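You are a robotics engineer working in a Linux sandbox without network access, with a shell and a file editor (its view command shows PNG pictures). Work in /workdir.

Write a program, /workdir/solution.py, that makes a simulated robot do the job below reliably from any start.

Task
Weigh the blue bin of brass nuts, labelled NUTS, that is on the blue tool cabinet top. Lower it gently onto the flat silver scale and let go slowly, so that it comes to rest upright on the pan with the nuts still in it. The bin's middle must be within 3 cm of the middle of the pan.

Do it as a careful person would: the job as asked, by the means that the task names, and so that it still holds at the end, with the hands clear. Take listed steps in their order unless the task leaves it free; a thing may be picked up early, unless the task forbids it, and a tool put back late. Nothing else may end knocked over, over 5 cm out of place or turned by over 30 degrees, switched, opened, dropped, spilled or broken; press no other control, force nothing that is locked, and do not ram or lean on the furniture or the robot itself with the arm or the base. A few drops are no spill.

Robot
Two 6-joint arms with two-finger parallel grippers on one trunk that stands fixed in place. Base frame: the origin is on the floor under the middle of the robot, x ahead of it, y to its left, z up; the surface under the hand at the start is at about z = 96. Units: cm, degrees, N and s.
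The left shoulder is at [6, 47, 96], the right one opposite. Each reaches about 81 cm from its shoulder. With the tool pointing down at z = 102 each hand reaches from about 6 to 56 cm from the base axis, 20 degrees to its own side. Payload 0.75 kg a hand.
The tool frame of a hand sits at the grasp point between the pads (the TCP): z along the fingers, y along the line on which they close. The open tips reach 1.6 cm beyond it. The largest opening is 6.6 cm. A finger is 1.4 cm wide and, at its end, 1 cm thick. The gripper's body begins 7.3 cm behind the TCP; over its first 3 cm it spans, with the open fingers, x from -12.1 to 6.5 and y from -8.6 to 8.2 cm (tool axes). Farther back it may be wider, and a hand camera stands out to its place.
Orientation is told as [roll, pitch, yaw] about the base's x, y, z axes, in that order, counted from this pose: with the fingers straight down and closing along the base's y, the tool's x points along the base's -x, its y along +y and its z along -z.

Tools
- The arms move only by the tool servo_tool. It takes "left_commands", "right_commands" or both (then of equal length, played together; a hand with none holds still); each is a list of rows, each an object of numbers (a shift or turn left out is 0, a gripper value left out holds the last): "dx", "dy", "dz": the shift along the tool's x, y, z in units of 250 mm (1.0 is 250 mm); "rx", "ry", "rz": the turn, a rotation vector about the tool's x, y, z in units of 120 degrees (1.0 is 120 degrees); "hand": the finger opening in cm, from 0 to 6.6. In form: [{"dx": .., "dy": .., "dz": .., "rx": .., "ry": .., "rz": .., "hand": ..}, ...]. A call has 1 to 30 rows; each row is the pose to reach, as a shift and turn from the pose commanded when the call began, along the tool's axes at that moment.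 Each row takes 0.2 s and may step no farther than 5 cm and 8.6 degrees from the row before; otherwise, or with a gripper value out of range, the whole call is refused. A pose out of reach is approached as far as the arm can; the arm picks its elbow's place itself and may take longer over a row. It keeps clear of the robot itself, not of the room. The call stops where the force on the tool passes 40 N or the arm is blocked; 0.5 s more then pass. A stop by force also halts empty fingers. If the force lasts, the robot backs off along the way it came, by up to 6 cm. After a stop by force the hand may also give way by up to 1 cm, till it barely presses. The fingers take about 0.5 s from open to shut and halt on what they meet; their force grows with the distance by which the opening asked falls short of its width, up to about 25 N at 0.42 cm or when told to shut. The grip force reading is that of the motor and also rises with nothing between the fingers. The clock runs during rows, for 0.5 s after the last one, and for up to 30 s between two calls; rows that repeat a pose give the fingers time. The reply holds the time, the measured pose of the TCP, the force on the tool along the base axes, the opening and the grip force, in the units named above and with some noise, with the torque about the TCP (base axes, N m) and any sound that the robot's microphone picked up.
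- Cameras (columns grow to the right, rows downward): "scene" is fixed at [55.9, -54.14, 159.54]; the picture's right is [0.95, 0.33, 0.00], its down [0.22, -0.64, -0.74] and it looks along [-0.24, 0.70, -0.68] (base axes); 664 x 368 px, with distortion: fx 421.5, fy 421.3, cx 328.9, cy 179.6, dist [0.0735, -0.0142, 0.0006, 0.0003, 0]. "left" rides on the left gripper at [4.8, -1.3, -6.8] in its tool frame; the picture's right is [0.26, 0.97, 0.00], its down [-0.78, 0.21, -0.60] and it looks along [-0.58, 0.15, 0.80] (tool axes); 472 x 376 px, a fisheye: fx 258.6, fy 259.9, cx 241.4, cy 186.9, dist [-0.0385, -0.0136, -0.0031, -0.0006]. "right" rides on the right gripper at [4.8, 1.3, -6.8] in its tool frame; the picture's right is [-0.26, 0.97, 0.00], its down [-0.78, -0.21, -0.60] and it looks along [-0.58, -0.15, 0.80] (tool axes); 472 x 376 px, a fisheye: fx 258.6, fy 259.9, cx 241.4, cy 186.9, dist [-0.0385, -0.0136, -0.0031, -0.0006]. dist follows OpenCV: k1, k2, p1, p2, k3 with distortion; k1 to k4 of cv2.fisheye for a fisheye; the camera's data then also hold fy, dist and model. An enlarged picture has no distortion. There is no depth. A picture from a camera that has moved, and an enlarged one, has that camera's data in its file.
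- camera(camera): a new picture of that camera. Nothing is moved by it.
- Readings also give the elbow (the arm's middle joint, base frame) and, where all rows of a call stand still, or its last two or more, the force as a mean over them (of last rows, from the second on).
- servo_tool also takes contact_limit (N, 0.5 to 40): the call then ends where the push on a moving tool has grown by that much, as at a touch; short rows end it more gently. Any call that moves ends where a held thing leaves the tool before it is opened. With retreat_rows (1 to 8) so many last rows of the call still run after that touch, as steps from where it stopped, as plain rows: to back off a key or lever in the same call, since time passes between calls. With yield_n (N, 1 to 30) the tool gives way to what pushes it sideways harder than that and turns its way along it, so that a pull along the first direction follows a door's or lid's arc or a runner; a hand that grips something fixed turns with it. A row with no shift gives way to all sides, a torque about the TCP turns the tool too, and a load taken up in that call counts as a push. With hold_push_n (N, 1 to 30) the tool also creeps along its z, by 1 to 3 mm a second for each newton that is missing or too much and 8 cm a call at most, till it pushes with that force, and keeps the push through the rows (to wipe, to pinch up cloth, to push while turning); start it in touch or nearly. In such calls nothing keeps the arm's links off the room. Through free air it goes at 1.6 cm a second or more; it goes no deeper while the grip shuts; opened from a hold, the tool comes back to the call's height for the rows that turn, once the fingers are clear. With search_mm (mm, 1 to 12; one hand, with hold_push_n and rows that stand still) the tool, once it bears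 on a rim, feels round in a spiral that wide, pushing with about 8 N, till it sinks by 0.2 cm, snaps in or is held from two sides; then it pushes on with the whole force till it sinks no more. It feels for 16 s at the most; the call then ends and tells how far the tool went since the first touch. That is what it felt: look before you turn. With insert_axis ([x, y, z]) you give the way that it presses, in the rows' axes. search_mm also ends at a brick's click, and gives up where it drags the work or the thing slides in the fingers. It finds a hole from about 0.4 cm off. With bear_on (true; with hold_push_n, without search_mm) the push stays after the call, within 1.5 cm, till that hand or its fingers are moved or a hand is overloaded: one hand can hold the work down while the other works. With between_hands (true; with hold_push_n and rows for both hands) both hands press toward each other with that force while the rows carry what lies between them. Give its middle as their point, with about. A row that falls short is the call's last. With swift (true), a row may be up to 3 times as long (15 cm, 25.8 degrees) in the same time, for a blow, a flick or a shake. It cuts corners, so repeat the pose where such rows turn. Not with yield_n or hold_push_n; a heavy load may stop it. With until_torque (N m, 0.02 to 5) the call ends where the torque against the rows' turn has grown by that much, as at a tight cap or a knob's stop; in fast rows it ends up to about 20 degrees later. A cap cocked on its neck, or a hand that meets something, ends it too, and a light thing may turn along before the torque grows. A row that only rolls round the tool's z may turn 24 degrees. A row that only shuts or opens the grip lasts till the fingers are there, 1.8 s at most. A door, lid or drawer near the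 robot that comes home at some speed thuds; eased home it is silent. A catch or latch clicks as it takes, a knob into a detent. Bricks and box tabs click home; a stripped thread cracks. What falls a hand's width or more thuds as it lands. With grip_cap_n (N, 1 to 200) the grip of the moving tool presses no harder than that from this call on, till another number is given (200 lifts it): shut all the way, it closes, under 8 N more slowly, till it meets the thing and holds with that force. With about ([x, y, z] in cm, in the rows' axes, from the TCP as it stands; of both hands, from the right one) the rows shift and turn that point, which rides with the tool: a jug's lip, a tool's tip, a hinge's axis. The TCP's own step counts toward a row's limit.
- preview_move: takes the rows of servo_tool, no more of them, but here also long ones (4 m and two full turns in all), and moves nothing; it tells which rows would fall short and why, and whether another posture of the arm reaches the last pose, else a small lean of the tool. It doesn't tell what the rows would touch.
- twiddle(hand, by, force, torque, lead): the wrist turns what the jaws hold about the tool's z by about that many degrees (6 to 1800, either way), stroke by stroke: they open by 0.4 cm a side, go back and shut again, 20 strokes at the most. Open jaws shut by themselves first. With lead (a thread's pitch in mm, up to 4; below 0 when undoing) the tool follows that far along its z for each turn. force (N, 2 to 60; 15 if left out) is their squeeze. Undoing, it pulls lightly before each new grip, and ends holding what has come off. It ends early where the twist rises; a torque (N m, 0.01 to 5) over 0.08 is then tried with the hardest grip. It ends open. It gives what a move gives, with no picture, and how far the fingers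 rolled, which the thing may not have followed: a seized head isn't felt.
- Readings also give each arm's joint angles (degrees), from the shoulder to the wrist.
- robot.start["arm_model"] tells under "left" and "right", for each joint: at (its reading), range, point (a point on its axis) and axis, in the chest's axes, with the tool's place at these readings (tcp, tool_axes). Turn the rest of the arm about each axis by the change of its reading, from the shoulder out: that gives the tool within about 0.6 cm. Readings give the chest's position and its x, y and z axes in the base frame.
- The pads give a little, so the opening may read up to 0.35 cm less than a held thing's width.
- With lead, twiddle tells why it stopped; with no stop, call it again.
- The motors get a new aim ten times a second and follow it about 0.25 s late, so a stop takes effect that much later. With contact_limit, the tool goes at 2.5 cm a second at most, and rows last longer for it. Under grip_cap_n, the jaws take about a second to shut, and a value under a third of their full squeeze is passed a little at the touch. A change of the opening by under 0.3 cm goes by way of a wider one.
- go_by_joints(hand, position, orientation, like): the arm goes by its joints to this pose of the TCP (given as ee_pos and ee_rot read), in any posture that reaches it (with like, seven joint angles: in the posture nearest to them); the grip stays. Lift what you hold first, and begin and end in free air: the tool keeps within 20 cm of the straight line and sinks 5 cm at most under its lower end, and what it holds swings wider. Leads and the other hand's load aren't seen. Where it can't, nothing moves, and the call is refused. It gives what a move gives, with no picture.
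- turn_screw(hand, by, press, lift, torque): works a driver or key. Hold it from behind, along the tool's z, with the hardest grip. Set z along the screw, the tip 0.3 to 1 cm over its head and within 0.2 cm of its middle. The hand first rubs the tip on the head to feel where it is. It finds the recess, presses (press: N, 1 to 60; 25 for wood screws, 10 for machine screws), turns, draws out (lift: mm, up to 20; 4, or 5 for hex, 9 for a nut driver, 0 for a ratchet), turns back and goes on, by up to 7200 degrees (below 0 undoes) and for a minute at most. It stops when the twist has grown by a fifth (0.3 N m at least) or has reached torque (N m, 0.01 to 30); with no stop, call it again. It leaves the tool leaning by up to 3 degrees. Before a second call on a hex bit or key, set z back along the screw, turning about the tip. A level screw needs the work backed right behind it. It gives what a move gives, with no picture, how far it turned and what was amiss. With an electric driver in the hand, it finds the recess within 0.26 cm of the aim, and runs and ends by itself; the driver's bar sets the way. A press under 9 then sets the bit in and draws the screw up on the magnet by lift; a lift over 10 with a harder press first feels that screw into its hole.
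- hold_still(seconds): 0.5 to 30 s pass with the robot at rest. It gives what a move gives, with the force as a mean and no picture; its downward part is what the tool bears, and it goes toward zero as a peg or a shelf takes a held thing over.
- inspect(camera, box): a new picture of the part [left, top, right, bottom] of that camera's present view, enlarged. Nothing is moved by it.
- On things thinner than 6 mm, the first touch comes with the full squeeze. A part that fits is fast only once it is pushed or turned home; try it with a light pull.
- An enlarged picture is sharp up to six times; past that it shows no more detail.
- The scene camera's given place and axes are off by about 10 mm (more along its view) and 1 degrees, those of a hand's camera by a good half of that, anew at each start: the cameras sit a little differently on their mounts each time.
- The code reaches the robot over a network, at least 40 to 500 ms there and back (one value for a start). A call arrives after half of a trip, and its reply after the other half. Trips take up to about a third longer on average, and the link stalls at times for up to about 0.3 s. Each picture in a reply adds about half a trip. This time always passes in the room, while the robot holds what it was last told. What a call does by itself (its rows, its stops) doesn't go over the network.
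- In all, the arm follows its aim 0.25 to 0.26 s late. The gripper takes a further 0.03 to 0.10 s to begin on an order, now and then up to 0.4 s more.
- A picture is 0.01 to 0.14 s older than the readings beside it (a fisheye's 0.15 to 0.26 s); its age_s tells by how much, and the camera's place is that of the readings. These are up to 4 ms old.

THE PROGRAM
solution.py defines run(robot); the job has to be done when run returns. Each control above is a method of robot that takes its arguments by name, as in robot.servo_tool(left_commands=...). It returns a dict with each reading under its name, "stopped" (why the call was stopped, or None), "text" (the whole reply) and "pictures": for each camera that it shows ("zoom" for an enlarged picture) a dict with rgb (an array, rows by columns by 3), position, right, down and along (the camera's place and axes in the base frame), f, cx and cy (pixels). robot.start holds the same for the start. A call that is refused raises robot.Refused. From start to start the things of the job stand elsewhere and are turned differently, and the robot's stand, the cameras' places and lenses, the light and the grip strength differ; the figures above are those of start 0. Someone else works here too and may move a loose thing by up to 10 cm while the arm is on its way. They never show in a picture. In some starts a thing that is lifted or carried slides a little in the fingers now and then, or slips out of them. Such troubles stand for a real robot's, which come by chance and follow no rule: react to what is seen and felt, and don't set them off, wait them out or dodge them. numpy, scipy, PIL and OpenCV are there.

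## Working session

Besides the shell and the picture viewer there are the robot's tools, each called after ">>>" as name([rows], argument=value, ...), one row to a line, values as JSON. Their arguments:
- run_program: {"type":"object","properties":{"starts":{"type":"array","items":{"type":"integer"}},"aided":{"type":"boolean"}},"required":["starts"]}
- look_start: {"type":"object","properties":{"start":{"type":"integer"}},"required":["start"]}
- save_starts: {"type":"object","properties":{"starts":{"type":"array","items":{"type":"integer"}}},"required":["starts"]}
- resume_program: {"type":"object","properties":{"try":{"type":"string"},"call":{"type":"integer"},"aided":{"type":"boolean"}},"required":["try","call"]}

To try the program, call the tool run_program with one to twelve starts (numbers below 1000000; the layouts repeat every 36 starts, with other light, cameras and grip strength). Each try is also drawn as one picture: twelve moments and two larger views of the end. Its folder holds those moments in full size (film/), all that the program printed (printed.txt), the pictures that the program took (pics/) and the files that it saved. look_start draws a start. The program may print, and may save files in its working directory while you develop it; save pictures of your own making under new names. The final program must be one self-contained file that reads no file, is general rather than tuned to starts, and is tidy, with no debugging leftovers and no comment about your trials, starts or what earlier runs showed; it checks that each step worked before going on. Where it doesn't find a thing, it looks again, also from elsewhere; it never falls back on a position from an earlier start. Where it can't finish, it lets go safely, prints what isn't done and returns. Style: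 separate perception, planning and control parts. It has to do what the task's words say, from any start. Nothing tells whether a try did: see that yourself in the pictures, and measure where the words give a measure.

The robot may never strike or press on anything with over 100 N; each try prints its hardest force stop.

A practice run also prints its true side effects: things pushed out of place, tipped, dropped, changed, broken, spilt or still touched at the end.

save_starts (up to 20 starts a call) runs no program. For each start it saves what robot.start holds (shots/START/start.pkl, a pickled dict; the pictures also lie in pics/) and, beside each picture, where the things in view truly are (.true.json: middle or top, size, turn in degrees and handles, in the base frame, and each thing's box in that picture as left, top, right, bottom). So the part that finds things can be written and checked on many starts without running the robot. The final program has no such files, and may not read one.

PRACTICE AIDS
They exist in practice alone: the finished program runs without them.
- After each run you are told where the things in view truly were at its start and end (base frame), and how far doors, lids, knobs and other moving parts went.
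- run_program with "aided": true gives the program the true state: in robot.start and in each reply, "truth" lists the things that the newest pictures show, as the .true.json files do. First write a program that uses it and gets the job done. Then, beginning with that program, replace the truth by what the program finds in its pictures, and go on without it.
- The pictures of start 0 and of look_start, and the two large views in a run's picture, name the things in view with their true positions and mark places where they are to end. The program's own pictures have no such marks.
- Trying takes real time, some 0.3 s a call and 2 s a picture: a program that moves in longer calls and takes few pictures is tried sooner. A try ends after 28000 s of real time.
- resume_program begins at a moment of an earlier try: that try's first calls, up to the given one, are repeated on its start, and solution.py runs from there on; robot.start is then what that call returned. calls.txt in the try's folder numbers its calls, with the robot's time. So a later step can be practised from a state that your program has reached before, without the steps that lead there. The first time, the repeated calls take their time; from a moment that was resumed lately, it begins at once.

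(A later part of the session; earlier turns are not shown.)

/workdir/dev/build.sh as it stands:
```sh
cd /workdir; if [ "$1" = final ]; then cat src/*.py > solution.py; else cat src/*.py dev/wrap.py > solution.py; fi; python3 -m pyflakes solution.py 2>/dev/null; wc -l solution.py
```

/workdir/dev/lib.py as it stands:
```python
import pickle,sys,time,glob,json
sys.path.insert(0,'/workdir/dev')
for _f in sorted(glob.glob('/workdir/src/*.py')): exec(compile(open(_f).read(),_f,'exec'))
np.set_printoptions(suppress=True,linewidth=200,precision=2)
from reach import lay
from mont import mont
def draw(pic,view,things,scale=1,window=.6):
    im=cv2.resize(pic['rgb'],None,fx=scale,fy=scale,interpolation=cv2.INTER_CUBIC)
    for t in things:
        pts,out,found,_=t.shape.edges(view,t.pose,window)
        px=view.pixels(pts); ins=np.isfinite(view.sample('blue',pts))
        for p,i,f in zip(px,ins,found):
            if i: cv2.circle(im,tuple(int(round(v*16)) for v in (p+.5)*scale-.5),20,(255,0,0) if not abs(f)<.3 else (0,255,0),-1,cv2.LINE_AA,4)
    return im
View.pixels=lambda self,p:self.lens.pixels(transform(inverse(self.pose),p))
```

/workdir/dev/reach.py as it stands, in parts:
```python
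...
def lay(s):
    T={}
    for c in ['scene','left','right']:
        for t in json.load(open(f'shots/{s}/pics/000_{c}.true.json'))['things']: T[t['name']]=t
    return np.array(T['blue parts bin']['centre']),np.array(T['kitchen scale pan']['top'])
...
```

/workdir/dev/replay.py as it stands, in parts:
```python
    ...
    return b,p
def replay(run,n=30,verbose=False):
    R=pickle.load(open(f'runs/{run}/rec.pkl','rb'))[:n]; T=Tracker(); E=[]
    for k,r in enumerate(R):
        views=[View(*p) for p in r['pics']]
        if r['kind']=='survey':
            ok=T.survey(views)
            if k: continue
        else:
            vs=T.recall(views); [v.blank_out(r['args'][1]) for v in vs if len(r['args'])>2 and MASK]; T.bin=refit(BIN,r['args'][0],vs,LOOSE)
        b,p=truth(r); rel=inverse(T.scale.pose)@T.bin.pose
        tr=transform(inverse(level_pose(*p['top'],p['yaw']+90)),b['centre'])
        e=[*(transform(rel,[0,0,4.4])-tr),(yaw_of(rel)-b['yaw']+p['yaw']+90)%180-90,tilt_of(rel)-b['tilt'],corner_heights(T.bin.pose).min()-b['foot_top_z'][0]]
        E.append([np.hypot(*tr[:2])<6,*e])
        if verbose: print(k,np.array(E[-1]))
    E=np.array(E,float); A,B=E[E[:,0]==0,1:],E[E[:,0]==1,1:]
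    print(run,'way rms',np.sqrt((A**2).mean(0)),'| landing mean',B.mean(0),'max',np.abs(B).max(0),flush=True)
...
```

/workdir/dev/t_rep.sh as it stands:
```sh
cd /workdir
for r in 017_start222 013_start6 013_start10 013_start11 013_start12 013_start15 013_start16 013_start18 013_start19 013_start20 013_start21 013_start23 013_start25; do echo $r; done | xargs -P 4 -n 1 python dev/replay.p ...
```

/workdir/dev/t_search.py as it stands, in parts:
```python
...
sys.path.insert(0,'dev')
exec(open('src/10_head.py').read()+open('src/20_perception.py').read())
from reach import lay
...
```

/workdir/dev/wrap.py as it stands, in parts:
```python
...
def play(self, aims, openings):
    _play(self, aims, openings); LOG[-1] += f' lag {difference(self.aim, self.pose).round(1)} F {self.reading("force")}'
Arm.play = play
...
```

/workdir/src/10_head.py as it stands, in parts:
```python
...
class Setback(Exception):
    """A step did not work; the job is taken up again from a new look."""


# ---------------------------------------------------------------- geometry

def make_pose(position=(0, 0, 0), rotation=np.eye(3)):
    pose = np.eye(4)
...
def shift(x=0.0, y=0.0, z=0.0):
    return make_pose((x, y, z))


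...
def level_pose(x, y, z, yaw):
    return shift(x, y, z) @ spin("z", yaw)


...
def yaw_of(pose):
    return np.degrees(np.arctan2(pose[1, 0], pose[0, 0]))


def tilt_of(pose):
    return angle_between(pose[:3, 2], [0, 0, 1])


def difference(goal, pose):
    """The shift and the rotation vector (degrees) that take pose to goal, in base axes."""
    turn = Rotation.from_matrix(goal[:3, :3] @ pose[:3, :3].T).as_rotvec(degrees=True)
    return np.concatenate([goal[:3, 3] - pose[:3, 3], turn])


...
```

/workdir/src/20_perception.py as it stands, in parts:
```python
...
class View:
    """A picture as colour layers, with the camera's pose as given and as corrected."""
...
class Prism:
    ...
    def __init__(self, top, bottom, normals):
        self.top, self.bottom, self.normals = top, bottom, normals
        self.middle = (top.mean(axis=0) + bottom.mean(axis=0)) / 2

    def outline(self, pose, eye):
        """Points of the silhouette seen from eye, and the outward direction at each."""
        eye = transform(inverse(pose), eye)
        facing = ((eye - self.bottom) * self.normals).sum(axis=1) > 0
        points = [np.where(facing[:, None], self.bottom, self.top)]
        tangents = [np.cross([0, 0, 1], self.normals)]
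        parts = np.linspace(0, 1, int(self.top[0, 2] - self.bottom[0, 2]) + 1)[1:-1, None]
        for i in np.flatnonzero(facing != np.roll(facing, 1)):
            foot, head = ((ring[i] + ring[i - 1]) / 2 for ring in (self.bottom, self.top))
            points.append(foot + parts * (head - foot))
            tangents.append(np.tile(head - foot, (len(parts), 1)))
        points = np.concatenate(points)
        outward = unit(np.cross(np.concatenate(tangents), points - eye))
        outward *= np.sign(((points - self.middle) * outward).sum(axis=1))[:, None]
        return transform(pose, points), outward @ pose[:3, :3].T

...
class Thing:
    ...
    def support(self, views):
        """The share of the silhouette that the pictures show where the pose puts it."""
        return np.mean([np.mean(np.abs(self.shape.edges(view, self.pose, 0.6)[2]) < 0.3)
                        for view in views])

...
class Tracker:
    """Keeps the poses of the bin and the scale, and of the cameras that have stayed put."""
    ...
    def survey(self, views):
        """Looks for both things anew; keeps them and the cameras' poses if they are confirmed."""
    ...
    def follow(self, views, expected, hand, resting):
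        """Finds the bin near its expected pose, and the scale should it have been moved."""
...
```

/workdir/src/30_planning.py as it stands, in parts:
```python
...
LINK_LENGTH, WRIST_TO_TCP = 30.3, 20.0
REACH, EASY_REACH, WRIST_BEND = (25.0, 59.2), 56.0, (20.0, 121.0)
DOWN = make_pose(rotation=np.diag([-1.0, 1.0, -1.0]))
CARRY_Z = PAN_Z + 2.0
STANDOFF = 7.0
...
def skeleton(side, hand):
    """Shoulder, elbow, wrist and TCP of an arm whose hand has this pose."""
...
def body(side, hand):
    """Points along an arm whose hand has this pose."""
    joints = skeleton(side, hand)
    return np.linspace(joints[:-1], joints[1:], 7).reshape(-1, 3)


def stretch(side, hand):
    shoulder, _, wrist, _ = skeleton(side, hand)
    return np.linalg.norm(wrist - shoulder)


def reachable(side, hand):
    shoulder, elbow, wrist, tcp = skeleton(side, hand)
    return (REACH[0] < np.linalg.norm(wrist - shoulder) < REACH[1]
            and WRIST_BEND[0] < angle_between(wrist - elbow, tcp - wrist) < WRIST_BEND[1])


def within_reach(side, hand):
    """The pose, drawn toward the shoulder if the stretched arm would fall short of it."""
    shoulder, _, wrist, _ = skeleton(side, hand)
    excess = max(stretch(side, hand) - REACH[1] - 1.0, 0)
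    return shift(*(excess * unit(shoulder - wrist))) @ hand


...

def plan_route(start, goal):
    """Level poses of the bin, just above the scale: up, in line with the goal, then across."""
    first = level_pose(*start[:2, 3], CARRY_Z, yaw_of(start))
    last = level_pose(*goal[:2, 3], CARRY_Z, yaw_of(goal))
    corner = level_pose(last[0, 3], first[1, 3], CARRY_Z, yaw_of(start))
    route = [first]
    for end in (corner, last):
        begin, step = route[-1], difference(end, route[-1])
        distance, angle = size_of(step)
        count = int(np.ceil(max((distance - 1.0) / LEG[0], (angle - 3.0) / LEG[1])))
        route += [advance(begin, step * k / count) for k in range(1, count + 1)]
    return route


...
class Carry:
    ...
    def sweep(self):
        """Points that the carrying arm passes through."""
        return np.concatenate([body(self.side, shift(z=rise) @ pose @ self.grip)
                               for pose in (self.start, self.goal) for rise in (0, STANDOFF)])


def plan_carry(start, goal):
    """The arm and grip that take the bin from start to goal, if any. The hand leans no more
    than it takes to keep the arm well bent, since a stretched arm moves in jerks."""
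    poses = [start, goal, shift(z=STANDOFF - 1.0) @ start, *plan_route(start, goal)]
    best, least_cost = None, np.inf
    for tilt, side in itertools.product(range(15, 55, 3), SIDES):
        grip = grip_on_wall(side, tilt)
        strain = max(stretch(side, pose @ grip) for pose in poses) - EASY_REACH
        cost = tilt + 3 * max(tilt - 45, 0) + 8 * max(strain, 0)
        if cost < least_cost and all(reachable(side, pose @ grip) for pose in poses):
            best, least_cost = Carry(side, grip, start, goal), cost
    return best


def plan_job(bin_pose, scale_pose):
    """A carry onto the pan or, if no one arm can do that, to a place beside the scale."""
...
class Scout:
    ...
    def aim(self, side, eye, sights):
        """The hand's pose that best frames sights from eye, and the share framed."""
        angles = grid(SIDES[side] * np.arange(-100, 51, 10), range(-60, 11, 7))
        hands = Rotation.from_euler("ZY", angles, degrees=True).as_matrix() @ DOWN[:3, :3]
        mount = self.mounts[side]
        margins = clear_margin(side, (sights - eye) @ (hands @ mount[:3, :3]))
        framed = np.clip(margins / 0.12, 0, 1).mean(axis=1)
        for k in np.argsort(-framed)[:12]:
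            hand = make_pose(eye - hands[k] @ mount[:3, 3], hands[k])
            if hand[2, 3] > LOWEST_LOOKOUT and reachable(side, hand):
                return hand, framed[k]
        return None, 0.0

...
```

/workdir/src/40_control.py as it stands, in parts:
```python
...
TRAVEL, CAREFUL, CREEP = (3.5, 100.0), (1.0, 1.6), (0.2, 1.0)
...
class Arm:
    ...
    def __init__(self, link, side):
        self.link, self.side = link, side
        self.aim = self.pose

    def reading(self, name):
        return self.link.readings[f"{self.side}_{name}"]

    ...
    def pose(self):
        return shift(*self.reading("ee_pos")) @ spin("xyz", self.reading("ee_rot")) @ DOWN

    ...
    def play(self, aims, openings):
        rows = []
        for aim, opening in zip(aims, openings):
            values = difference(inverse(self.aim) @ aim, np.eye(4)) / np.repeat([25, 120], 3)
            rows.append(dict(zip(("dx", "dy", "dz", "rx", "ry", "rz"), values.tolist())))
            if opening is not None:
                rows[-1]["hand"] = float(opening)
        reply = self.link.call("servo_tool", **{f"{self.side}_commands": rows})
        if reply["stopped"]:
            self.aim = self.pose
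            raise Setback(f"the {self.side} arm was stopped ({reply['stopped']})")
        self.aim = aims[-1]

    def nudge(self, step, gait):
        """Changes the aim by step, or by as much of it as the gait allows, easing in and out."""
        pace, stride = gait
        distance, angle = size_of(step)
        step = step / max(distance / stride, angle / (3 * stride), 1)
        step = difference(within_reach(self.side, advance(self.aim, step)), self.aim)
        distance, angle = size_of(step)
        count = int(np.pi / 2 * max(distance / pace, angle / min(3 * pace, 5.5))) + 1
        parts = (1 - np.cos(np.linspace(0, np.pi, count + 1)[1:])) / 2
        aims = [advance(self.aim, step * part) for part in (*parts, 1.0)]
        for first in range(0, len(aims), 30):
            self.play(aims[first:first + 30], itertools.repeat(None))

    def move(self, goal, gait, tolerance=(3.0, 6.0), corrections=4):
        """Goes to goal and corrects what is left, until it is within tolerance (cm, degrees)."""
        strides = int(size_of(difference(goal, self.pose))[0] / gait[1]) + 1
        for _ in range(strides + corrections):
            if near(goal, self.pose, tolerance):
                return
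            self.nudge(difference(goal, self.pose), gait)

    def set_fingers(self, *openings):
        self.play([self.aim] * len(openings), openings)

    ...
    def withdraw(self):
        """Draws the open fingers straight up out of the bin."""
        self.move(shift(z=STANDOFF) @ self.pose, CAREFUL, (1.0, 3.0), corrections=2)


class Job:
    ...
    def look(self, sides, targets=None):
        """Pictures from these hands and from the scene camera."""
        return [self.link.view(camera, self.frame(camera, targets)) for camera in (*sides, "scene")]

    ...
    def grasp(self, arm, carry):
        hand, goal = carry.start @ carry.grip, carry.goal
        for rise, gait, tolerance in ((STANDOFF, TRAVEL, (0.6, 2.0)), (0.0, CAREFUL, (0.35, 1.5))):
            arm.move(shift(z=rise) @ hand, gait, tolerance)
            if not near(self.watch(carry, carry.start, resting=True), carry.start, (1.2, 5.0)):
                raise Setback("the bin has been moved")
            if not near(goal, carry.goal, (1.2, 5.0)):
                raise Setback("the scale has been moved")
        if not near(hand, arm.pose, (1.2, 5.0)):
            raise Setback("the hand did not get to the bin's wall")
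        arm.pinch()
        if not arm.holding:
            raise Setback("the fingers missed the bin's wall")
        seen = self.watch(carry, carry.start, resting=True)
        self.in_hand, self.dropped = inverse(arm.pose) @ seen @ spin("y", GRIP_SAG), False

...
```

```bash
cd /workdir && python - <<'E'
def sub(f,pairs):
    s=open(f).read()
    for a,b in pairs:
        assert s.count(a)==1,(f,a,s.count(a))
        s=s.replace(a,b)
    open(f,'w').write(s)
sub('src/20_perception.py',[
("""        self.top, self.bottom, self.normals = top, bottom, normals
""","""        self.top, self.bottom = top, bottom
        self.tangents = np.cross([0, 0, 1], normals)
        self.normals = np.cross(self.tangents, top - bottom)
"""),
("tangents = [np.cross([0, 0, 1], self.normals)]","tangents = [self.tangents]"),
])
E
sed -i 's/def replay(run,n=30/def replay(run,n=30/' dev/replay.py; sed -i 's/017_start222 //' dev/t_rep.sh; sh dev/t_rep.sh 2>&1; python - <<'E'
exec(open('/workdir/dev/lib.py').read())
R=pickle.load(open('runs/017_start222/rec.pkl','rb')); T=Tracker()
for r in R[:5]:
    views=[View(*p) for p in r['pics']]
    if r['kind']=='survey':
        ok=T.survey(views); views=list(T.calibrated.values())
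    else: ok=T.follow(views,*r['args'])
    print(r['kind'],ok,T.bin.pose[:3,3],Rotation.from_matrix(T.bin.pose[:3,:3]).as_euler('xyz',degrees=True),[round(T.bin.support([v]),2) for v in views])
E
```

```text
013_start10 way rms [0.05 0.14 0.05 0.24 0.84 0.16] | landing mean [ 0.09  0.02 -0.13  0.37  0.54 -0.15] max [0.11 0.02 0.16 0.78 0.88 0.22]
013_start11 way rms [0.17 0.21 0.13 0.47 0.68 0.1 ] | landing mean [ 0.    0.1   0.15 -0.3   0.26  0.07] max [0.05 0.17 0.23 0.57 0.93 0.32]
013_start12 way rms [0.05 0.11 0.09 0.72 0.91 0.12] | landing mean [ 0.01  0.02  0.02 -0.62  0.79 -0.05] max [0.02 0.03 0.06 0.81 1.02 0.13]
013_start15 way rms [0.26 0.52 0.14 0.55 0.54 0.16] | landing mean [ 0.02  0.05  0.03 -0.17  1.04 -0.18] max [0.04 0.1  0.04 0.29 2.41 0.36]
013_start16 way rms [0.08 0.09 0.07 0.42 0.73 0.09] | landing mean [ 0.1  -0.06  0.07 -0.31 -0.09  0.01] max [0.11 0.1  0.09 0.62 0.2  0.1 ]
013_start18 way rms [0.13 0.3  0.08 0.21 0.44 0.07] | landing mean [0.05 0.23 0.17 0.11 0.27 0.12] max [0.07 0.25 0.19 0.57 0.27 0.13]
013_start19 way rms [0.07 0.26 0.14 0.62 0.96 0.23] | landing mean [ 0.09  0.19  0.04  0.51  0.76 -0.01] max [0.12 0.22 0.09 0.66 1.61 0.15]
013_start20 way rms [0.04 0.11 0.1  0.34 0.66 0.09] | landing mean [ 0.    0.02  0.08 -0.02 -0.27  0.04] max [0.01 0.06 0.09 0.27 0.79 0.07]
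013_start21 way rms [0.12 0.22 0.06 0.27 0.59 0.14] | landing mean [ 0.11  0.11 -0.01 -0.22 -0.21  0.02] max [0.11 0.11 0.05 0.5  0.47 0.05]
013_start23 way rms [0.03 0.19 0.03 0.41 0.43 0.05] | landing mean [-0.02  0.09  0.05 -0.31 -0.4   0.1 ] max [0.03 0.11 0.08 0.62 0.54 0.2 ]
013_start25 way rms [0.04 0.13 0.05 0.24 0.76 0.07] | landing mean [ 0.    0.14 -0.07  0.18 -0.59 -0.02] max [0.02 0.16 0.15 0.37 0.77 0.03]
013_start6 way rms [0.15 0.03 0.09 0.71 1.02 0.08] | landing mean [-0.06  0.09  0.22 -0.46  0.27  0.1 ] max [0.07 0.09 0.23 0.56 1.18 0.21]
survey True [40.22 15.41 96.  ] [-0.   -0.   -0.49] [np.float64(0.52), np.float64(0.83), np.float64(1.0)]
survey True [40.21 15.34 96.  ] [ 0.   -0.   -0.29] [np.float64(0.65), np.float64(0.67), np.float64(1.0)]
follow True [40.21 15.33 96.  ] [ 0.    0.   -0.28] [np.float64(0.45), np.float64(0.87)]
survey True [40.21 15.33 96.  ] [ 0.    0.   -0.32] [np.float64(0.65), np.float64(0.64), np.float64(1.0)]
follow True [40.21 15.31 96.  ] [ 0.    0.   -0.28] [np.float64(0.45), np.float64(0.87)]
```

```bash
cd /workdir && python - <<'E'
def sub(f,pairs):
    s=open(f).read()
    for a,b in pairs:
        assert s.count(a)==1,(f,a,s.count(a))
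        s=s.replace(a,b)
    open(f,'w').write(s)
sub('src/30_planning.py',[
("""REACH, EASY_REACH, WRIST_BEND = (25.0, 59.2), 56.0, (20.0, 121.0)
""","""# Distances from shoulder to wrist. A stretched arm moves in jerks, and the friction of its
# joints reads as a large force on the tool: beyond full reach, enough to stop a move.
LEAST_REACH, EASY_REACH, LONG_REACH, FULL_REACH = 25.0, 56.0, 57.8, 58.8
WRIST_BEND = (20.0, 121.0)
"""),
("""def reachable(side, hand):
    shoulder, elbow, wrist, tcp = skeleton(side, hand)
    return (REACH[0] < np.linalg.norm(wrist - shoulder) < REACH[1]
""","""def reachable(side, hand, reach):
    shoulder, elbow, wrist, tcp = skeleton(side, hand)
    return (LEAST_REACH < np.linalg.norm(wrist - shoulder) < reach
"""),
('''    """The pose, drawn toward the shoulder if the stretched arm would fall short of it."""
''','''    """The pose, drawn toward the shoulder if it lies beyond the arm's full reach."""
'''),
("excess = max(stretch(side, hand) - REACH[1] - 1.0, 0)","excess = max(stretch(side, hand) - FULL_REACH - 0.3, 0)"),
('''def plan_route(start, goal):
    """Level poses of the bin, just above the scale: up, in line with the goal, then across."""
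''','''def standoff(hand):
    """The hand's pose drawn back along its fingers, until they are clear of the bin."""
    return hand @ shift(z=STANDOFF / hand[2, 2])


def plan_route(start, goal):
    """Level poses of the bin, just above the scale: up, back from whatever stands behind the
    scale, then across to the goal."""
'''),
("corner = level_pose(last[0, 3], first[1, 3], CARRY_Z, yaw_of(start))","corner = level_pose(min(first[0, 3], last[0, 3]), first[1, 3], CARRY_Z, yaw_of(start))"),
('''        return np.concatenate([body(self.side, shift(z=rise) @ pose @ self.grip)
                               for pose in (self.start, self.goal) for rise in (0, STANDOFF)])
''','''        hands = [self.start @ self.grip, self.goal @ self.grip]
        return np.concatenate([body(self.side, hand) for hand in (*hands, *map(standoff, hands))])
'''),
('''    than it takes to keep the arm well bent, since a stretched arm moves in jerks."""
    poses = [start, goal, shift(z=STANDOFF - 1.0) @ start, *plan_route(start, goal)]
''','''    than it takes to keep the arm well bent."""
    poses = [start, goal, *plan_route(start, goal)]
'''),
('''        strain = max(stretch(side, pose @ grip) for pose in poses) - EASY_REACH
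        cost = tilt + 3 * max(tilt - 45, 0) + 8 * max(strain, 0)
        if cost < least_cost and all(reachable(side, pose @ grip) for pose in poses):
''','''        hands = [standoff(start @ grip), *(pose @ grip for pose in poses)]
        reach = max(stretch(side, hand) for hand in hands)
        cost = (tilt + 3 * max(tilt - 45, 0)
                + 8 * max(reach - EASY_REACH, 0) + 30 * max(reach - LONG_REACH, 0))
        if cost < least_cost and all(reachable(side, hand, FULL_REACH) for hand in hands):
'''),
("LOWEST_LOOKOUT and reachable(side, hand):","LOWEST_LOOKOUT and reachable(side, hand, EASY_REACH):"),
])
sub('src/10_head.py',[
('''taken up again from a new look."""
''','''taken up again from a new look."""


class ForceStop(Setback):
    """A move was ended by the force on the tool."""
'''),
])
sub('src/40_control.py',[
('''        self.aim = self.pose

    def reading''','''        self.aim = self.pose
        self.stops = 0

    def reading'''),
('''            raise Setback(f"the {self.side} arm was stopped ({reply['stopped']})")
''','''            kind = ForceStop if "force" in reply["stopped"] else Setback
            raise kind(f"the {self.side} arm was stopped ({reply['stopped']})")
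'''),
('''        for first in range(0, len(aims), 30):
            self.play(aims[first:first + 30], itertools.repeat(None))
''','''        try:
            for first in range(0, len(aims), 30):
                self.play(aims[first:first + 30], itertools.repeat(None))
        except ForceStop:
            if not self.excuse_stop():
                raise

    def excuse_stop(self):
        """Whether to put a stop down to friction: only in a stretched arm, and only twice."""
        excused = self.stops < 2 and stretch(self.side, self.pose) > EASY_REACH
        self.stops = self.stops + 1 if excused else 0
        return excused
'''),
('''        """Draws the open fingers straight up out of the bin."""
        self.move(shift(z=STANDOFF) @ self.pose, CAREFUL, (1.0, 3.0), corrections=2)
''','''        """Draws the open fingers out of the bin."""
        self.move(standoff(self.pose), CAREFUL, (1.0, 3.0), corrections=2)
'''),
('''        for rise, gait, tolerance in ((STANDOFF, TRAVEL, (0.6, 2.0)), (0.0, CAREFUL, (0.35, 1.5))):
            arm.move(shift(z=rise) @ hand, gait, tolerance)
''','''        for stage in ((standoff(hand), TRAVEL, (0.6, 2.0)), (hand, CAREFUL, (0.35, 1.5))):
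            arm.move(*stage)
'''),
])
E
sh dev/build.sh final; awk 'length>100' solution.py; cat > dev/t_str.py <<'E'
exec(open('/workdir/dev/lib.py').read())
for s in range(36):
    b,pan=lay(s); out=f'{s:2d} bin {b[:2].round()} pan {pan[:2].round()}'
    for e in ((0,0),(1,-1),(1,1)):
        B,S=level_pose(*(b[:2]+e),96,0),level_pose(*(pan[:2]+e),97.8,0)
        c=plan_job(B,S)
        if c is None: out+=' | NONE'; continue
        t=tilt_of(c.grip@DOWN); g=c.grip
        d=[stretch(c.side,h) for h in (standoff(B@g),shift(z=3.8)@B@g,shift(z=2)@c.goal@g,standoff(c.goal@g))]
        out+=f' | {c.side[0]}{t:.0f}{" RELAY" if c.goal[2,3]<97 else ""} {np.round(d,1)}'
    print(out)
E
python dev/t_str.py
```

```text
1045 solution.py
 0 bin [39. 18.] pan [ 42. -14.] | l45 [35.7 35.5 57.4 56. ] | l51 [35.3 35.4 57.5 55.3] | l45 [36.1 35.7 57.2 55.9]
 1 bin [40. 30.] pan [42. -6.] | l24 [39.  37.1 56.4 57.4] | l30 [38.6 36.8 56.1 56.7] | l24 [39.5 37.5 56.2 57.3]
 2 bin [40. 14.] pan [ 42. -17.] | r45 [53.8 57.8 38.3 37.8] | r45 [53.5 57.4 38.3 38. ] | r51 [52.3 57.5 37.9 36.6]
 3 bin [44. 32.] pan [42. 13.] | l15 [42.7 40.7 46.5 49.2] | l15 [43.6 41.6 47.6 50.2] | l15 [43.2 41.2 46.6 49.3]
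 4 bin [49. 16.] pan [52. -7.] | l48 [42.3 42.7 57.8 57.4] | l54 [42.  42.8 58.2 57.2] | l48 [42.8 43.  57.9 57.6]
 5 bin [42. 14.] pan [ 42. -14.] | l45 [39.1 39.7 57.  55.6] | r45 [54.  57.8 40.3 39.4] | l45 [39.4 39.9 56.7 55.5]
 6 bin [39. 16.] pan [ 42. -17.] | r48 [53.3 58.  37.9 37.1] | r48 [52.9 57.5 38.  37.2] | l51 [35.6 35.9 57.7 55.5]
 7 bin [45. 13.] pan [ 42. -21.] | r48 [53.7 58.  35.6 35.7] | r48 [53.5 57.7 35.8 36. ] | r54 [52.2 57.8 35.3 34.6]
 8 bin [46. -5.] pan [ 47. -28.] | r15 [55.9 55.4 45.2 47.7] | r15 [55.8 55.2 45.4 47.9] | r18 [56.  55.7 45.5 47.7]
 9 bin [44.  5.] pan [ 42. -31.] | r33 [54.1 55.6 36.3 38.7] | r30 [55.1 56.3 37.5 40. ] | r36 [53.9 55.9 36.4 38.5]
10 bin [45. -1.] pan [ 47. -21.] | r21 [55.5 55.6 46.7 48.4] | r21 [55.4 55.4 46.8 48.5] | r24 [55.5 55.9 46.9 48.3]
11 bin [49. 26.] pan [ 47. -12.] | l48 [41.3 39.7 57.6 56.4] | l54 [41.6 39.9 57.8 55.9] | l45 [42.3 40.7 58.  57.2]
12 bin [40. 18.] pan [ 42. -13.] | l45 [36.2 36.2 56.7 55.3] | l45 [37.1 37.3 57.9 56.5] | l45 [36.6 36.4 56.4 55.2]
13 bin [50. 20.] pan [ 52. -10.] | l54 [41.8 41.3 58.7 57.4] | l21 RELAY [49.9 49.  54.7 55.9] | l54 [42.6 41.9 58.7 57.7]
14 bin [43. 39.] pan [42.  3.] | l15 [41.3 38.9 52.6 54.7] | l15 [42.  39.7 53.8 55.8] | l15 [41.9 39.5 52.5 54.6]
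15 bin [46. 34.] pan [47. -2.] | l27 [42.3 40.2 55.9 57. ] | l33 [42.2 40.1 55.7 56.5] | l27 [43.  40.8 55.8 57.1]
16 bin [54. 22.] pan [52. -7.] | l48 [45.1 44.5 57.9 57.5] | l54 [45.3 44.7 58.3 57.3] | l48 [45.9 45.  58.  57.7]
17 bin [42. 27.] pan [42. -6.] | l27 [40.3 38.7 56.2 57. ] | l33 [39.9 38.4 55.9 56.2] | l27 [40.8 39.1 56.  56.9]
18 bin [49.  6.] pan [ 47. -24.] | r45 [52.5 55.6 38.4 38.9] | r42 [53.8 56.3 39.6 40.4] | r45 [53.7 56.9 39.4 39.7]
19 bin [40. 25.] pan [44. -3.] | l21 [41.1 39.6 56.2 57.6] | l27 [40.5 39.2 56.  57. ] | l21 [41.4 39.8 56.1 57.5]
20 bin [46. 20.] pan [ 47. -13.] | l51 [39.2 38.8 57.9 56.2] | l54 [39.6 39.3 58.6 56.6] | l51 [39.9 39.2 57.8 56.3]
21 bin [49. 20.] pan [47. -5.] | l36 [44.5 44.  55.8 56.2] | l39 [44.7 44.4 56.4 56.5] | l36 [45.  44.3 55.8 56.3]
22 bin [48. 17.] pan [47. -2.] | l24 [47.8 47.1 56.3 57.7] | l30 [47.2 46.8 56.2 57.2] | l24 [48.1 47.3 56.3 57.7]
23 bin [49. 22.] pan [52.  3.] | l27 [46.  45.  56.1 57.6] | l33 [45.5 44.8 56.1 57.4] | l27 [46.4 45.4 56.2 57.8]
24 bin [49. 14.] pan [52. -7.] | l45 [43.3 43.8 58.  57.8] | l54 [42.3 43.3 57.9 57.1] | l48 [43.2 43.6 57.6 57.4]
25 bin [48. 20.] pan [47. -1.] | l21 [47.7 46.7 56.4 57.9] | l27 [47.1 46.4 56.3 57.5] | l21 [47.9 46.9 56.3 57.9]
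26 bin [ 56. -47.] pan [ 47. -64.] | r15 [50.7 48.5 44.8 48.6] | r15 [51.6 49.4 45.8 49.6] | r15 [51.4 49.2 45.  48.8]
27 bin [44. 32.] pan [42. 12.] | l15 [43.2 41.2 47.4 50. ] | l15 [44.  42.2 48.5 51.1] | l15 [43.7 41.7 47.4 50.1]
28 bin [48.  7.] pan [ 47. -24.] | r45 [52.7 55.8 38.6 39. ] | r45 [52.6 55.6 38.9 39.5] | r45 [53.9 57.1 39.6 39.8]
29 bin [53. 27.] pan [52.  4.] | l24 [48.2 46.8 56.2 57.9] | l30 [48.  46.8 56.3 57.7] | l24 [48.8 47.4 56.3 58.1]
30 bin [48. 21.] pan [47. -4.] | l30 [44.9 44.1 56.2 57.1] | l36 [44.4 43.8 56.1 56.5] | l30 [45.3 44.4 56.2 57.1]
31 bin [50. 10.] pan [52. -8.] | l51 [44.  45.5 57.7 57. ] | r51 [53.5 57.7 48.4 45.5] | l51 [44.5 45.8 57.8 57.3]
32 bin [44.  1.] pan [ 42. -19.] | r24 [55.3 55.7 44.1 45.6] | r24 [55.2 55.5 44.1 45.6] | r27 [55.3 56.  44.2 45.4]
33 bin [41. 12.] pan [ 42. -18.] | r45 [52.  55.7 38.2 37.8] | r42 [53.1 56.3 39.2 39.2] | r45 [53.1 57.  39.3 38.7]
34 bin [45. 12.] pan [47. -6.] | l36 [44.  44.3 56.3 56.7] | l42 [43.1 43.9 56.2 56. ] | l36 [44.3 44.4 56.3 56.7]
35 bin [47. 23.] pan [47.  6.] | l15 [47.2 45.8 53.7 55.9] | l15 [48.2 46.9 54.9 57. ] | l15 [47.5 46.1 53.7 55.9]
```

```bash
cd /workdir && sed -i 's/25.0, 56.0, 57.8, 58.8/25.0, 56.0, 58.2, 58.8/' src/30_planning.py && python - <<'E'
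s=open('dev/wrap.py').read()
s=s.replace("""LOG[-1] += f' lag {difference(self.aim, self.pose).round(1)} F {self.reading("force")}'""","""LOG[-1] += f' lag {difference(self.aim, self.pose).round(1)} F {self.reading("force")} d {stretch(self.side, self.pose):.1f}'""")
open('dev/wrap.py','w').write(s)
E
sh dev/build.sh
```

```text
1117 solution.py
```

>>> run_program(starts=[222,13,85,20,16,4,11,31,7,26], aided=true)

```text
start 222: the program ran to its end; ended at 199 s after 149 calls; force stops 0; side effects: none; picture: runs/020_start222/film.png
truly, at the start (base frame, cm): blue parts bin middle [39.4, 15.9, 100.4], turned -90.0 degrees; kitchen scale pan top [41.8, -16.7, 97.8], turned -90.0 degrees; brass thumb nut middle [31.8, 13.6, 97.2], turned -80.0 degrees; kitchen scale tare button middle [31.4, -22.2, 97.9], slid to -0.0 (shut 0.0, open 0.2); brass thumb nut middle [35.4, 16.8, 97.2], turned -85.0 degrees; kitchen scale middle [40.0, -16.7, 96.9], turned -90.0 degrees; brass thumb nut middle [39.5, 18.6, 97.2], turned -96.0 degrees; top blue tool cabinet drawer middle [38.1, -7.0, 84.1], slid to 0.0 (shut 0.0, open 37.5); rubber stamp middle [50.0, -29.7, 99.9], turned -80.0 degrees; paint brush middle [39.0, 36.0, 90.8], turned -10.0 degrees; marker pen middle [60.0, 16.3, 96.9], turned -78.0 degrees; scrap tin middle [62.0, -13.7, 99.0], turned -90.0 degrees; ink pad middle [62.0, -28.7, 96.8], turned -90.0 degrees
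truly, at the end (base frame, cm): blue parts bin middle [42.2, -15.2, 102.2], turned -104.0 degrees; kitchen scale pan top [41.8, -16.8, 97.8], turned -90.0 degrees; brass thumb nut middle [33.0, -15.6, 99.0], turned -98.0 degrees; kitchen scale tare button middle [31.4, -22.2, 97.9], slid to -0.0 (shut 0.0, open 0.2); brass thumb nut middle [38.9, -13.2, 99.0], turned -99.0 degrees; kitchen scale middle [40.0, -16.8, 96.9], turned -90.0 degrees; brass thumb nut middle [44.0, -12.1, 99.0], turned -109.0 degrees; rubber stamp middle [50.0, -29.7, 99.9], turned -80.0 degrees
truly, parts that move: kitchen scale tare button slides from 0 (shut) to 2 (open) mm: -0 at the start, -0 to -0 on the way, -0 at the end; top blue tool cabinet drawer slides from 0 (shut) to 375 (open) mm: 0 at the start, 0 to 0 on the way, 0 at the end; second blue tool cabinet drawer slides from 0 (shut) to 375 (open) mm: 0 at the start, 0 to 0 on the way, 0 at the end
Setback: the right arm was stopped (stopped in row 1 (right hand): the held thing left the tool; the commanded pose is now the measured one).
The bin stands on the pan with its nuts, and the hands are clear.

start 13: the program ran to its end; ended at 149 s after 95 calls; force stops 0; side effects: none; picture: runs/020_start13/film.png
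truly, at the start (base frame, cm): blue parts bin middle [50.1, 19.8, 100.4], turned -90.0 degrees; kitchen scale pan top [51.8, -10.1, 97.8], turned -90.0 degrees; kitchen scale tare button middle [41.4, -15.6, 97.9], slid to -0.0 (shut 0.0, open 0.2); kitchen scale middle [50.0, -10.1, 96.9], turned -90.0 degrees; measuring jug middle [48.0, 59.0, 97.2], turned -70.0 degrees; top blue tool cabinet drawer middle [48.1, -2.0, 84.1], slid to 0.0 (shut 0.0, open 37.5); rubber stamp middle [60.0, -23.1, 99.9], turned -80.0 degrees; brass thumb nut middle [46.1, 20.7, 97.2], turned -85.0 degrees; paint brush middle [49.0, 41.0, 90.8], turned -10.0 degrees
truly, at the end (base frame, cm): blue parts bin middle [51.5, -8.3, 102.2], turned -110.0 degrees; kitchen scale pan top [51.8, -10.1, 97.8], turned -90.0 degrees; kitchen scale tare button middle [41.4, -15.6, 97.9], slid to -0.0 (shut 0.0, open 0.2); rubber stamp middle [60.0, -23.1, 99.9], turned -80.0 degrees; kitchen scale middle [50.0, -10.1, 96.9], turned -90.0 degrees; brass thumb nut middle [48.2, -6.3, 99.0], turned -108.0 degrees; brass thumb nut middle [52.7, -5.4, 99.0], turned -115.0 degrees
truly, parts that move: kitchen scale tare button slides from 0 (shut) to 2 (open) mm: -0 at the start, -0 to -0 on the way, -0 at the end; top blue tool cabinet drawer slides from 0 (shut) to 375 (open) mm: 0 at the start, 0 to 0 on the way, 0 at the end; second blue tool cabinet drawer slides from 0 (shut) to 375 (open) mm: 0 at the start, 0 to 0 on the way, 0 at the end
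The bin stands on the pan with its nuts, and the hands are clear.

start 85: the program ran to its end; ended at 131 s after 97 calls; force stops 0; side effects: none; picture: runs/020_start85/film.png
truly, at the start (base frame, cm): blue parts bin middle [50.1, 19.8, 100.4], turned -90.0 degrees; kitchen scale pan top [51.8, -10.1, 97.8], turned -90.0 degrees; kitchen scale tare button middle [41.4, -15.6, 97.9], slid to -0.0 (shut 0.0, open 0.2); kitchen scale middle [50.0, -10.1, 96.9], turned -90.0 degrees; measuring jug middle [48.0, 59.0, 97.2], turned -70.0 degrees; top blue tool cabinet drawer middle [48.1, -2.0, 84.1], slid to 0.0 (shut 0.0, open 37.5); rubber stamp middle [60.0, -23.1, 99.9], turned -80.0 degrees; paint brush middle [49.0, 41.0, 90.8], turned -10.0 degrees
truly, at the end (base frame, cm): blue parts bin middle [51.8, -8.3, 102.2], turned -108.0 degrees; lid middle [72.0, 45.0, 116.0], turned -90.0 degrees; measuring jug middle [48.0, 59.0, 97.2], turned -70.0 degrees; paint brush middle [49.0, 41.0, 90.8], turned -10.0 degrees; distilled water jug middle [72.0, 45.0, 103.4], turned -90.0 degrees; kitchen scale tare button middle [41.4, -15.6, 97.9], slid to -0.0 (shut 0.0, open 0.2); marker pen middle [70.0, 22.9, 96.9], turned -78.0 degrees; rubber stamp middle [60.0, -23.1, 99.9], turned -80.0 degrees; lid middle [74.0, 62.5, 100.6], turned -90.0 degrees; kitchen scale middle [50.0, -10.1, 96.9], turned -90.0 degrees
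truly, parts that move: kitchen scale tare button slides from 0 (shut) to 2 (open) mm: -0 at the start, -0 to -0 on the way, -0 at the end; top blue tool cabinet drawer slides from 0 (shut) to 375 (open) mm: 0 at the start, 0 to 0 on the way, 0 at the end; second blue tool cabinet drawer slides from 0 (shut) to 375 (open) mm: 0 at the start, 0 to 0 on the way, 0 at the end
Not done: no nuts are seen in the bin.

start 20: the program ran to its end; ended at 160 s after 100 calls; force stops 0; side effects: none; picture: runs/020_start20/film.png
truly, at the start (base frame, cm): blue parts bin middle [46.1, 19.8, 100.4], turned -90.0 degrees; kitchen scale pan top [46.8, -12.9, 97.8], turned -90.0 degrees; kitchen scale tare button middle [36.4, -18.4, 97.9], slid to -0.0 (shut 0.0, open 0.2); kitchen scale middle [45.0, -12.9, 96.9], turned -90.0 degrees; measuring jug middle [43.0, 64.0, 97.2], turned -70.0 degrees; top blue tool cabinet drawer middle [43.1, 3.0, 84.1], slid to 0.0 (shut 0.0, open 37.5); rubber stamp middle [55.0, -25.9, 99.9], turned -80.0 degrees; brass thumb nut middle [42.1, 20.7, 97.2], turned -85.0 degrees; paint brush middle [44.0, 46.0, 90.8], turned -10.0 degrees; brass thumb nut middle [46.2, 22.5, 97.2], turned -96.0 degrees; scrap tin middle [67.0, -9.9, 99.0], turned -90.0 degrees; blue polishing cloth middle [55.3, 85.3, 90.1]; ink pad middle [67.0, -24.1, 96.8], turned -90.0 degrees
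truly, at the end (base frame, cm): blue parts bin middle [47.0, -11.1, 102.2], turned -107.0 degrees; kitchen scale pan top [46.8, -12.9, 97.8], turned -90.0 degrees; rubber stamp middle [55.0, -25.9, 99.9], turned -80.0 degrees; kitchen scale tare button middle [36.4, -18.4, 97.9], slid to -0.0 (shut 0.0, open 0.2); kitchen scale middle [45.0, -12.9, 96.9], turned -90.0 degrees; brass thumb nut middle [43.5, -9.1, 99.0], turned -102.0 degrees; ink pad middle [67.0, -24.1, 96.8], turned -90.0 degrees; brass thumb nut middle [47.9, -8.5, 99.0], turned -113.0 degrees
truly, parts that move: kitchen scale tare button slides from 0 (shut) to 2 (open) mm: -0 at the start, -0 to -0 on the way, -0 at the end; top blue tool cabinet drawer slides from 0 (shut) to 375 (open) mm: 0 at the start, 0 to 0 on the way, 0 at the end; second blue tool cabinet drawer slides from 0 (shut) to 375 (open) mm: 0 at the start, 0 to 0 on the way, 0 at the end
The bin stands on the pan with its nuts, and the hands are clear.

start 16: the program ran to its end; ended at 134 s after 95 calls; force stops 0; side effects: none; picture: runs/020_start16/film.png
truly, at the start (base frame, cm): blue parts bin middle [53.5, 21.6, 100.4], turned -90.0 degrees; kitchen scale pan top [51.8, -7.4, 97.8], turned -90.0 degrees; kitchen scale tare button middle [41.4, -12.9, 97.9], slid to -0.0 (shut 0.0, open 0.2); kitchen scale middle [50.0, -7.4, 96.9], turned -90.0 degrees; measuring jug middle [48.0, 69.0, 97.2], turned -70.0 degrees; rubber stamp middle [60.0, -20.4, 99.9], turned -80.0 degrees; top blue tool cabinet drawer middle [48.1, 8.0, 84.1], slid to 0.0 (shut 0.0, open 37.5); paint brush middle [49.0, 51.0, 90.8], turned -10.0 degrees; brass thumb nut middle [49.5, 22.5, 97.2], turned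 -85.0 degrees; brass thumb nut middle [53.6, 24.3, 97.2], turned -96.0 degrees
truly, at the end (base frame, cm): blue parts bin middle [52.3, -5.9, 102.2], turned -105.0 degrees; kitchen scale pan top [51.8, -7.4, 97.8], turned -90.0 degrees; rubber stamp middle [60.0, -20.4, 99.9], turned -80.0 degrees; kitchen scale tare button middle [41.4, -12.9, 97.9], slid to -0.0 (shut 0.0, open 0.2); brass thumb nut middle [44.3, -6.2, 99.0], turned -96.0 degrees; kitchen scale middle [50.0, -7.4, 96.9], turned -90.0 degrees; brass thumb nut middle [48.7, -4.1, 99.0], turned -100.0 degrees; ink pad middle [72.0, -19.4, 96.8], turned -90.0 degrees
truly, parts that move: kitchen scale tare button slides from 0 (shut) to 2 (open) mm: -0 at the start, -0 to -0 on the way, -0 at the end; top blue tool cabinet drawer slides from 0 (shut) to 375 (open) mm: 0 at the start, 0 to 0 on the way, 0 at the end; second blue tool cabinet drawer slides from 0 (shut) to 375 (open) mm: 0 at the start, 0 to 0 on the way, 0 at the end
The bin stands on the pan with its nuts, and the hands are clear.

start 4: the program ran to its end; ended at 120 s after 83 calls; force stops 0; side effects: none; picture: runs/020_start4/film.png
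truly, at the start (base frame, cm): blue parts bin middle [48.8, 15.7, 100.4], turned -90.0 degrees; kitchen scale pan top [51.8, -7.2, 97.8], turned -90.0 degrees; kitchen scale tare button middle [41.4, -12.7, 97.9], slid to -0.0 (shut 0.0, open 0.2); kitchen scale middle [50.0, -7.2, 96.9], turned -90.0 degrees; measuring jug middle [48.0, 69.0, 97.2], turned -70.0 degrees; brass thumb nut middle [44.8, 16.6, 97.2], turned -85.0 degrees; rubber stamp middle [60.0, -20.2, 99.9], turned -80.0 degrees; paint brush middle [49.0, 51.0, 90.8], turned -10.0 degrees; top blue tool cabinet drawer middle [48.1, 8.0, 84.1], slid to 0.0 (shut 0.0, open 37.5)
truly, at the end (base frame, cm): blue parts bin middle [51.7, -5.7, 102.2], turned -109.0 degrees; kitchen scale pan top [51.8, -7.2, 97.8], turned -90.0 degrees; kitchen scale tare button middle [41.4, -12.7, 97.9], slid to -0.0 (shut 0.0, open 0.2); rubber stamp middle [60.0, -20.2, 99.9], turned -80.0 degrees; kitchen scale middle [50.0, -7.2, 96.9], turned -90.0 degrees; ink pad middle [72.0, -19.2, 96.8], turned -90.0 degrees
truly, parts that move: kitchen scale tare button slides from 0 (shut) to 2 (open) mm: -0 at the start, -0 to -0 on the way, -0 at the end; top blue tool cabinet drawer slides from 0 (shut) to 375 (open) mm: 0 at the start, 0 to 0 on the way, 0 at the end; second blue tool cabinet drawer slides from 0 (shut) to 375 (open) mm: 0 at the start, 0 to 0 on the way, 0 at the end
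Not done: no nuts are seen in the bin.

start 11: the program ran to its end; ended at 135 s after 98 calls; force stops 0; side effects: none; picture: runs/020_start11/film.png
truly, at the start (base frame, cm): blue parts bin middle [48.6, 25.9, 100.4], turned -90.0 degrees; kitchen scale pan top [46.8, -11.7, 97.8], turned -90.0 degrees; measuring jug middle [43.0, 64.0, 97.2], turned -70.0 degrees; kitchen scale tare button middle [36.4, -17.2, 97.9], slid to -0.0 (shut 0.0, open 0.2); rubber stamp middle [55.0, -24.7, 99.9], turned -80.0 degrees; paint brush middle [44.0, 46.0, 90.8], turned -10.0 degrees; kitchen scale middle [45.0, -11.7, 96.9], turned -90.0 degrees; blue polishing cloth middle [55.3, 85.3, 90.1]
truly, at the end (base frame, cm): blue parts bin middle [47.1, -10.0, 102.2], turned -105.0 degrees; kitchen scale pan top [46.8, -11.7, 97.8], turned -90.0 degrees; kitchen scale tare button middle [36.4, -17.2, 97.9], slid to -0.0 (shut 0.0, open 0.2); rubber stamp middle [55.0, -24.7, 99.9], turned -80.0 degrees; kitchen scale middle [45.0, -11.7, 96.9], turned -90.0 degrees; brass thumb nut middle [43.4, -8.0, 99.0], turned -100.0 degrees; brass thumb nut middle [47.8, -7.4, 99.0], turned -112.0 degrees; ink pad middle [67.0, -23.7, 96.8], turned -90.0 degrees
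truly, parts that move: kitchen scale tare button slides from 0 (shut) to 2 (open) mm: -0 at the start, -0 to -0 on the way, -0 at the end; top blue tool cabinet drawer slides from 0 (shut) to 375 (open) mm: 0 at the start, 0 to 0 on the way, 0 at the end; second blue tool cabinet drawer slides from 0 (shut) to 375 (open) mm: 0 at the start, 0 to 0 on the way, 0 at the end
The bin stands on the pan with its nuts, and the hands are clear.

start 31: the program ran to its end; ended at 146 s after 91 calls; force stops 0; side effects: none; picture: runs/020_start31/film.png
truly, at the start (base frame, cm): blue parts bin middle [50.2, 10.1, 100.4], turned -90.0 degrees; kitchen scale pan top [51.8, -7.8, 97.8], turned -90.0 degrees; kitchen scale tare button middle [41.4, -13.3, 97.9], slid to -0.0 (shut 0.0, open 0.2); measuring jug middle [48.0, 69.0, 97.2], turned -70.0 degrees; kitchen scale middle [50.0, -7.8, 96.9], turned -90.0 degrees; brass thumb nut middle [42.6, 7.8, 97.2], turned -80.0 degrees; brass thumb nut middle [46.2, 11.0, 97.2], turned -85.0 degrees; brass thumb nut middle [50.3, 12.8, 97.2], turned -96.0 degrees; paint brush middle [49.0, 51.0, 90.8], turned -10.0 degrees; rubber stamp middle [60.0, -20.8, 99.9], turned -80.0 degrees; top blue tool cabinet drawer middle [48.1, 8.0, 84.1], slid to 0.0 (shut 0.0, open 37.5)
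truly, at the end (base frame, cm): blue parts bin middle [52.5, -6.4, 102.2], turned -104.0 degrees; kitchen scale pan top [51.8, -7.8, 97.8], turned -90.0 degrees; kitchen scale tare button middle [41.4, -13.3, 97.9], slid to -0.0 (shut 0.0, open 0.2); brass thumb nut middle [44.5, -6.7, 99.0], turned -95.0 degrees; brass thumb nut middle [48.8, -4.5, 99.0], turned -99.0 degrees; kitchen scale middle [50.0, -7.8, 96.9], turned -90.0 degrees
truly, parts that move: kitchen scale tare button slides from 0 (shut) to 2 (open) mm: -0 at the start, -0 to -0 on the way, -0 at the end; top blue tool cabinet drawer slides from 0 (shut) to 375 (open) mm: 0 at the start, 0 to 0 on the way, 0 at the end; second blue tool cabinet drawer slides from 0 (shut) to 375 (open) mm: 0 at the start, 0 to 0 on the way, 0 at the end
The bin stands on the pan with its nuts, and the hands are clear.

start 7: the program ran to its end; ended at 128 s after 101 calls; force stops 0; side effects: none; picture: runs/020_start7/film.png
truly, at the start (base frame, cm): blue parts bin middle [44.6, 13.2, 100.4], turned -90.0 degrees; kitchen scale pan top [41.8, -21.4, 97.8], turned -90.0 degrees; kitchen scale tare button middle [31.4, -26.9, 97.9], slid to -0.0 (shut 0.0, open 0.2); measuring jug middle [38.0, 49.0, 97.2], turned -70.0 degrees; kitchen scale middle [40.0, -21.4, 96.9], turned -90.0 degrees; brass thumb nut middle [37.0, 10.9, 97.2], turned -80.0 degrees; top blue tool cabinet drawer middle [38.1, -12.0, 84.1], slid to 0.0 (shut 0.0, open 37.5); blue polishing cloth middle [50.3, 70.3, 90.1]; brass thumb nut middle [40.6, 14.1, 97.2], turned -85.0 degrees; rubber stamp middle [50.0, -34.4, 99.9], turned -80.0 degrees; brass thumb nut middle [44.7, 15.9, 97.2], turned -96.0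 degrees; lid middle [64.0, 52.5, 100.6], turned -90.0 degrees; scrap tin middle [62.0, -18.4, 99.0], turned -90.0 degrees; paint brush middle [39.0, 31.0, 90.8], turned -10.0 degrees; desk lamp middle [52.1, 90.0, 112.8], turned -90.0 degrees; parts wash tub middle [64.0, 52.5, 95.4], turned -90.0 degrees
truly, at the end (base frame, cm): blue parts bin middle [42.4, -20.2, 102.2], turned -105.0 degrees; kitchen scale pan top [41.8, -21.4, 97.8], turned -90.0 degrees; lid middle [62.0, 35.0, 116.0], turned -90.0 degrees; distilled water jug middle [62.0, 35.0, 103.4], turned -90.0 degrees; kitchen scale tare button middle [31.4, -26.9, 97.9], slid to -0.0 (shut 0.0, open 0.2); measuring jug middle [38.0, 49.0, 97.2], turned -70.0 degrees; lid middle [64.0, 52.5, 100.6], turned -90.0 degrees; brass thumb nut middle [39.1, -18.4, 99.0], turned -100.0 degrees; kitchen scale middle [40.0, -21.4, 96.9], turned -90.0 degrees; rubber stamp middle [50.0, -34.4, 99.9], turned -80.0 degrees; brass thumb nut middle [43.4, -18.0, 99.0], turned -113.0 degrees; paint brush middle [39.0, 31.0, 90.8], turned -10.0 degrees; parts wash tub middle [64.0, 52.5, 95.4], turned -90.0 degrees; marker pen middle [60.0, 11.6, 96.9], turned -78.0 degrees; ink pad middle [62.0, -33.4, 96.8], turned -90.0 degrees; desk lamp plug middle [72.0, 72.0, 106.0], turned -90.0 degrees
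truly, parts that move: kitchen scale tare button slides from 0 (shut) to 2 (open) mm: -0 at the start, -0 to -0 on the way, -0 at the end; top blue tool cabinet drawer slides from 0 (shut) to 375 (open) mm: 0 at the start, 0 to 0 on the way, 0 at the end; desk lamp switch slides from 0 (shut) to 2 (open) mm: -0 at the start, -0 to -0 on the way, -0 at the end; second blue tool cabinet drawer slides from 0 (shut) to 375 (open) mm: 0 at the start, 0 to 0 on the way, 0 at the end
The bin stands on the pan with its nuts, and the hands are clear.

start 26: the program ran to its end; ended at 118 s after 76 calls; force stops 0; side effects: none; picture: runs/020_start26/film.png
truly, at the start (base frame, cm): blue parts bin middle [55.7, -46.6, 100.4], turned -90.0 degrees; kitchen scale pan top [46.8, -63.9, 97.8], turned -90.0 degrees; brass thumb nut middle [48.1, -48.9, 97.2], turned -80.0 degrees; brass thumb nut middle [51.7, -45.7, 97.2], turned -85.0 degrees; brass thumb nut middle [55.7, -43.9, 97.2], turned -96.0 degrees; kitchen scale middle [45.0, -63.9, 96.9], turned -90.0 degrees; kitchen scale tare button middle [36.4, -69.4, 97.9], slid to -0.0 (shut 0.0, open 0.2); paint brush middle [44.0, -14.0, 90.8], turned -10.0 degrees; desk lamp middle [57.1, 45.0, 112.8], turned -90.0 degrees; top blue tool cabinet drawer middle [43.1, -57.0, 84.1], slid to 0.0 (shut 0.0, open 37.5); marker pen middle [65.0, -30.9, 96.9], turned -78.0 degrees
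truly, at the end (base frame, cm): blue parts bin middle [47.3, -62.5, 102.2], turned -105.0 degrees; kitchen scale pan top [46.8, -63.9, 97.8], turned -90.0 degrees; measuring jug middle [43.0, 4.0, 97.2], turned -70.0 degrees; lid middle [67.0, -10.0, 116.0], turned -90.0 degrees; lid middle [69.0, 7.5, 100.6], turned -90.0 degrees; brass thumb nut middle [39.3, -62.7, 99.0], turned -95.0 degrees; brass thumb nut middle [43.7, -60.6, 99.0], turned -100.0 degrees; paint brush middle [44.0, -14.0, 90.8], turned -10.0 degrees; distilled water jug middle [67.0, -10.0, 103.4], turned -90.0 degrees; blue polishing cloth middle [55.3, 25.3, 90.1]; brass thumb nut middle [48.1, -60.0, 99.0], turned -111.0 degrees; kitchen scale tare button middle [36.4, -69.4, 97.9], slid to -0.0 (shut 0.0, open 0.2); parts wash tub middle [69.0, 7.5, 95.4], turned -90.0 degrees; kitchen scale middle [45.0, -63.9, 96.9], turned -90.0 degrees; desk lamp plug middle [77.0, 27.0, 106.0], turned -90.0 degrees
truly, parts that move: kitchen scale tare button slides from 0 (shut) to 2 (open) mm: -0 at the start, -0 to -0 on the way, -0 at the end; top blue tool cabinet drawer slides from 0 (shut) to 375 (open) mm: 0 at the start, 0 to 0 on the way, 0 at the end
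The bin stands on the pan with its nuts, and the hands are clear.
```

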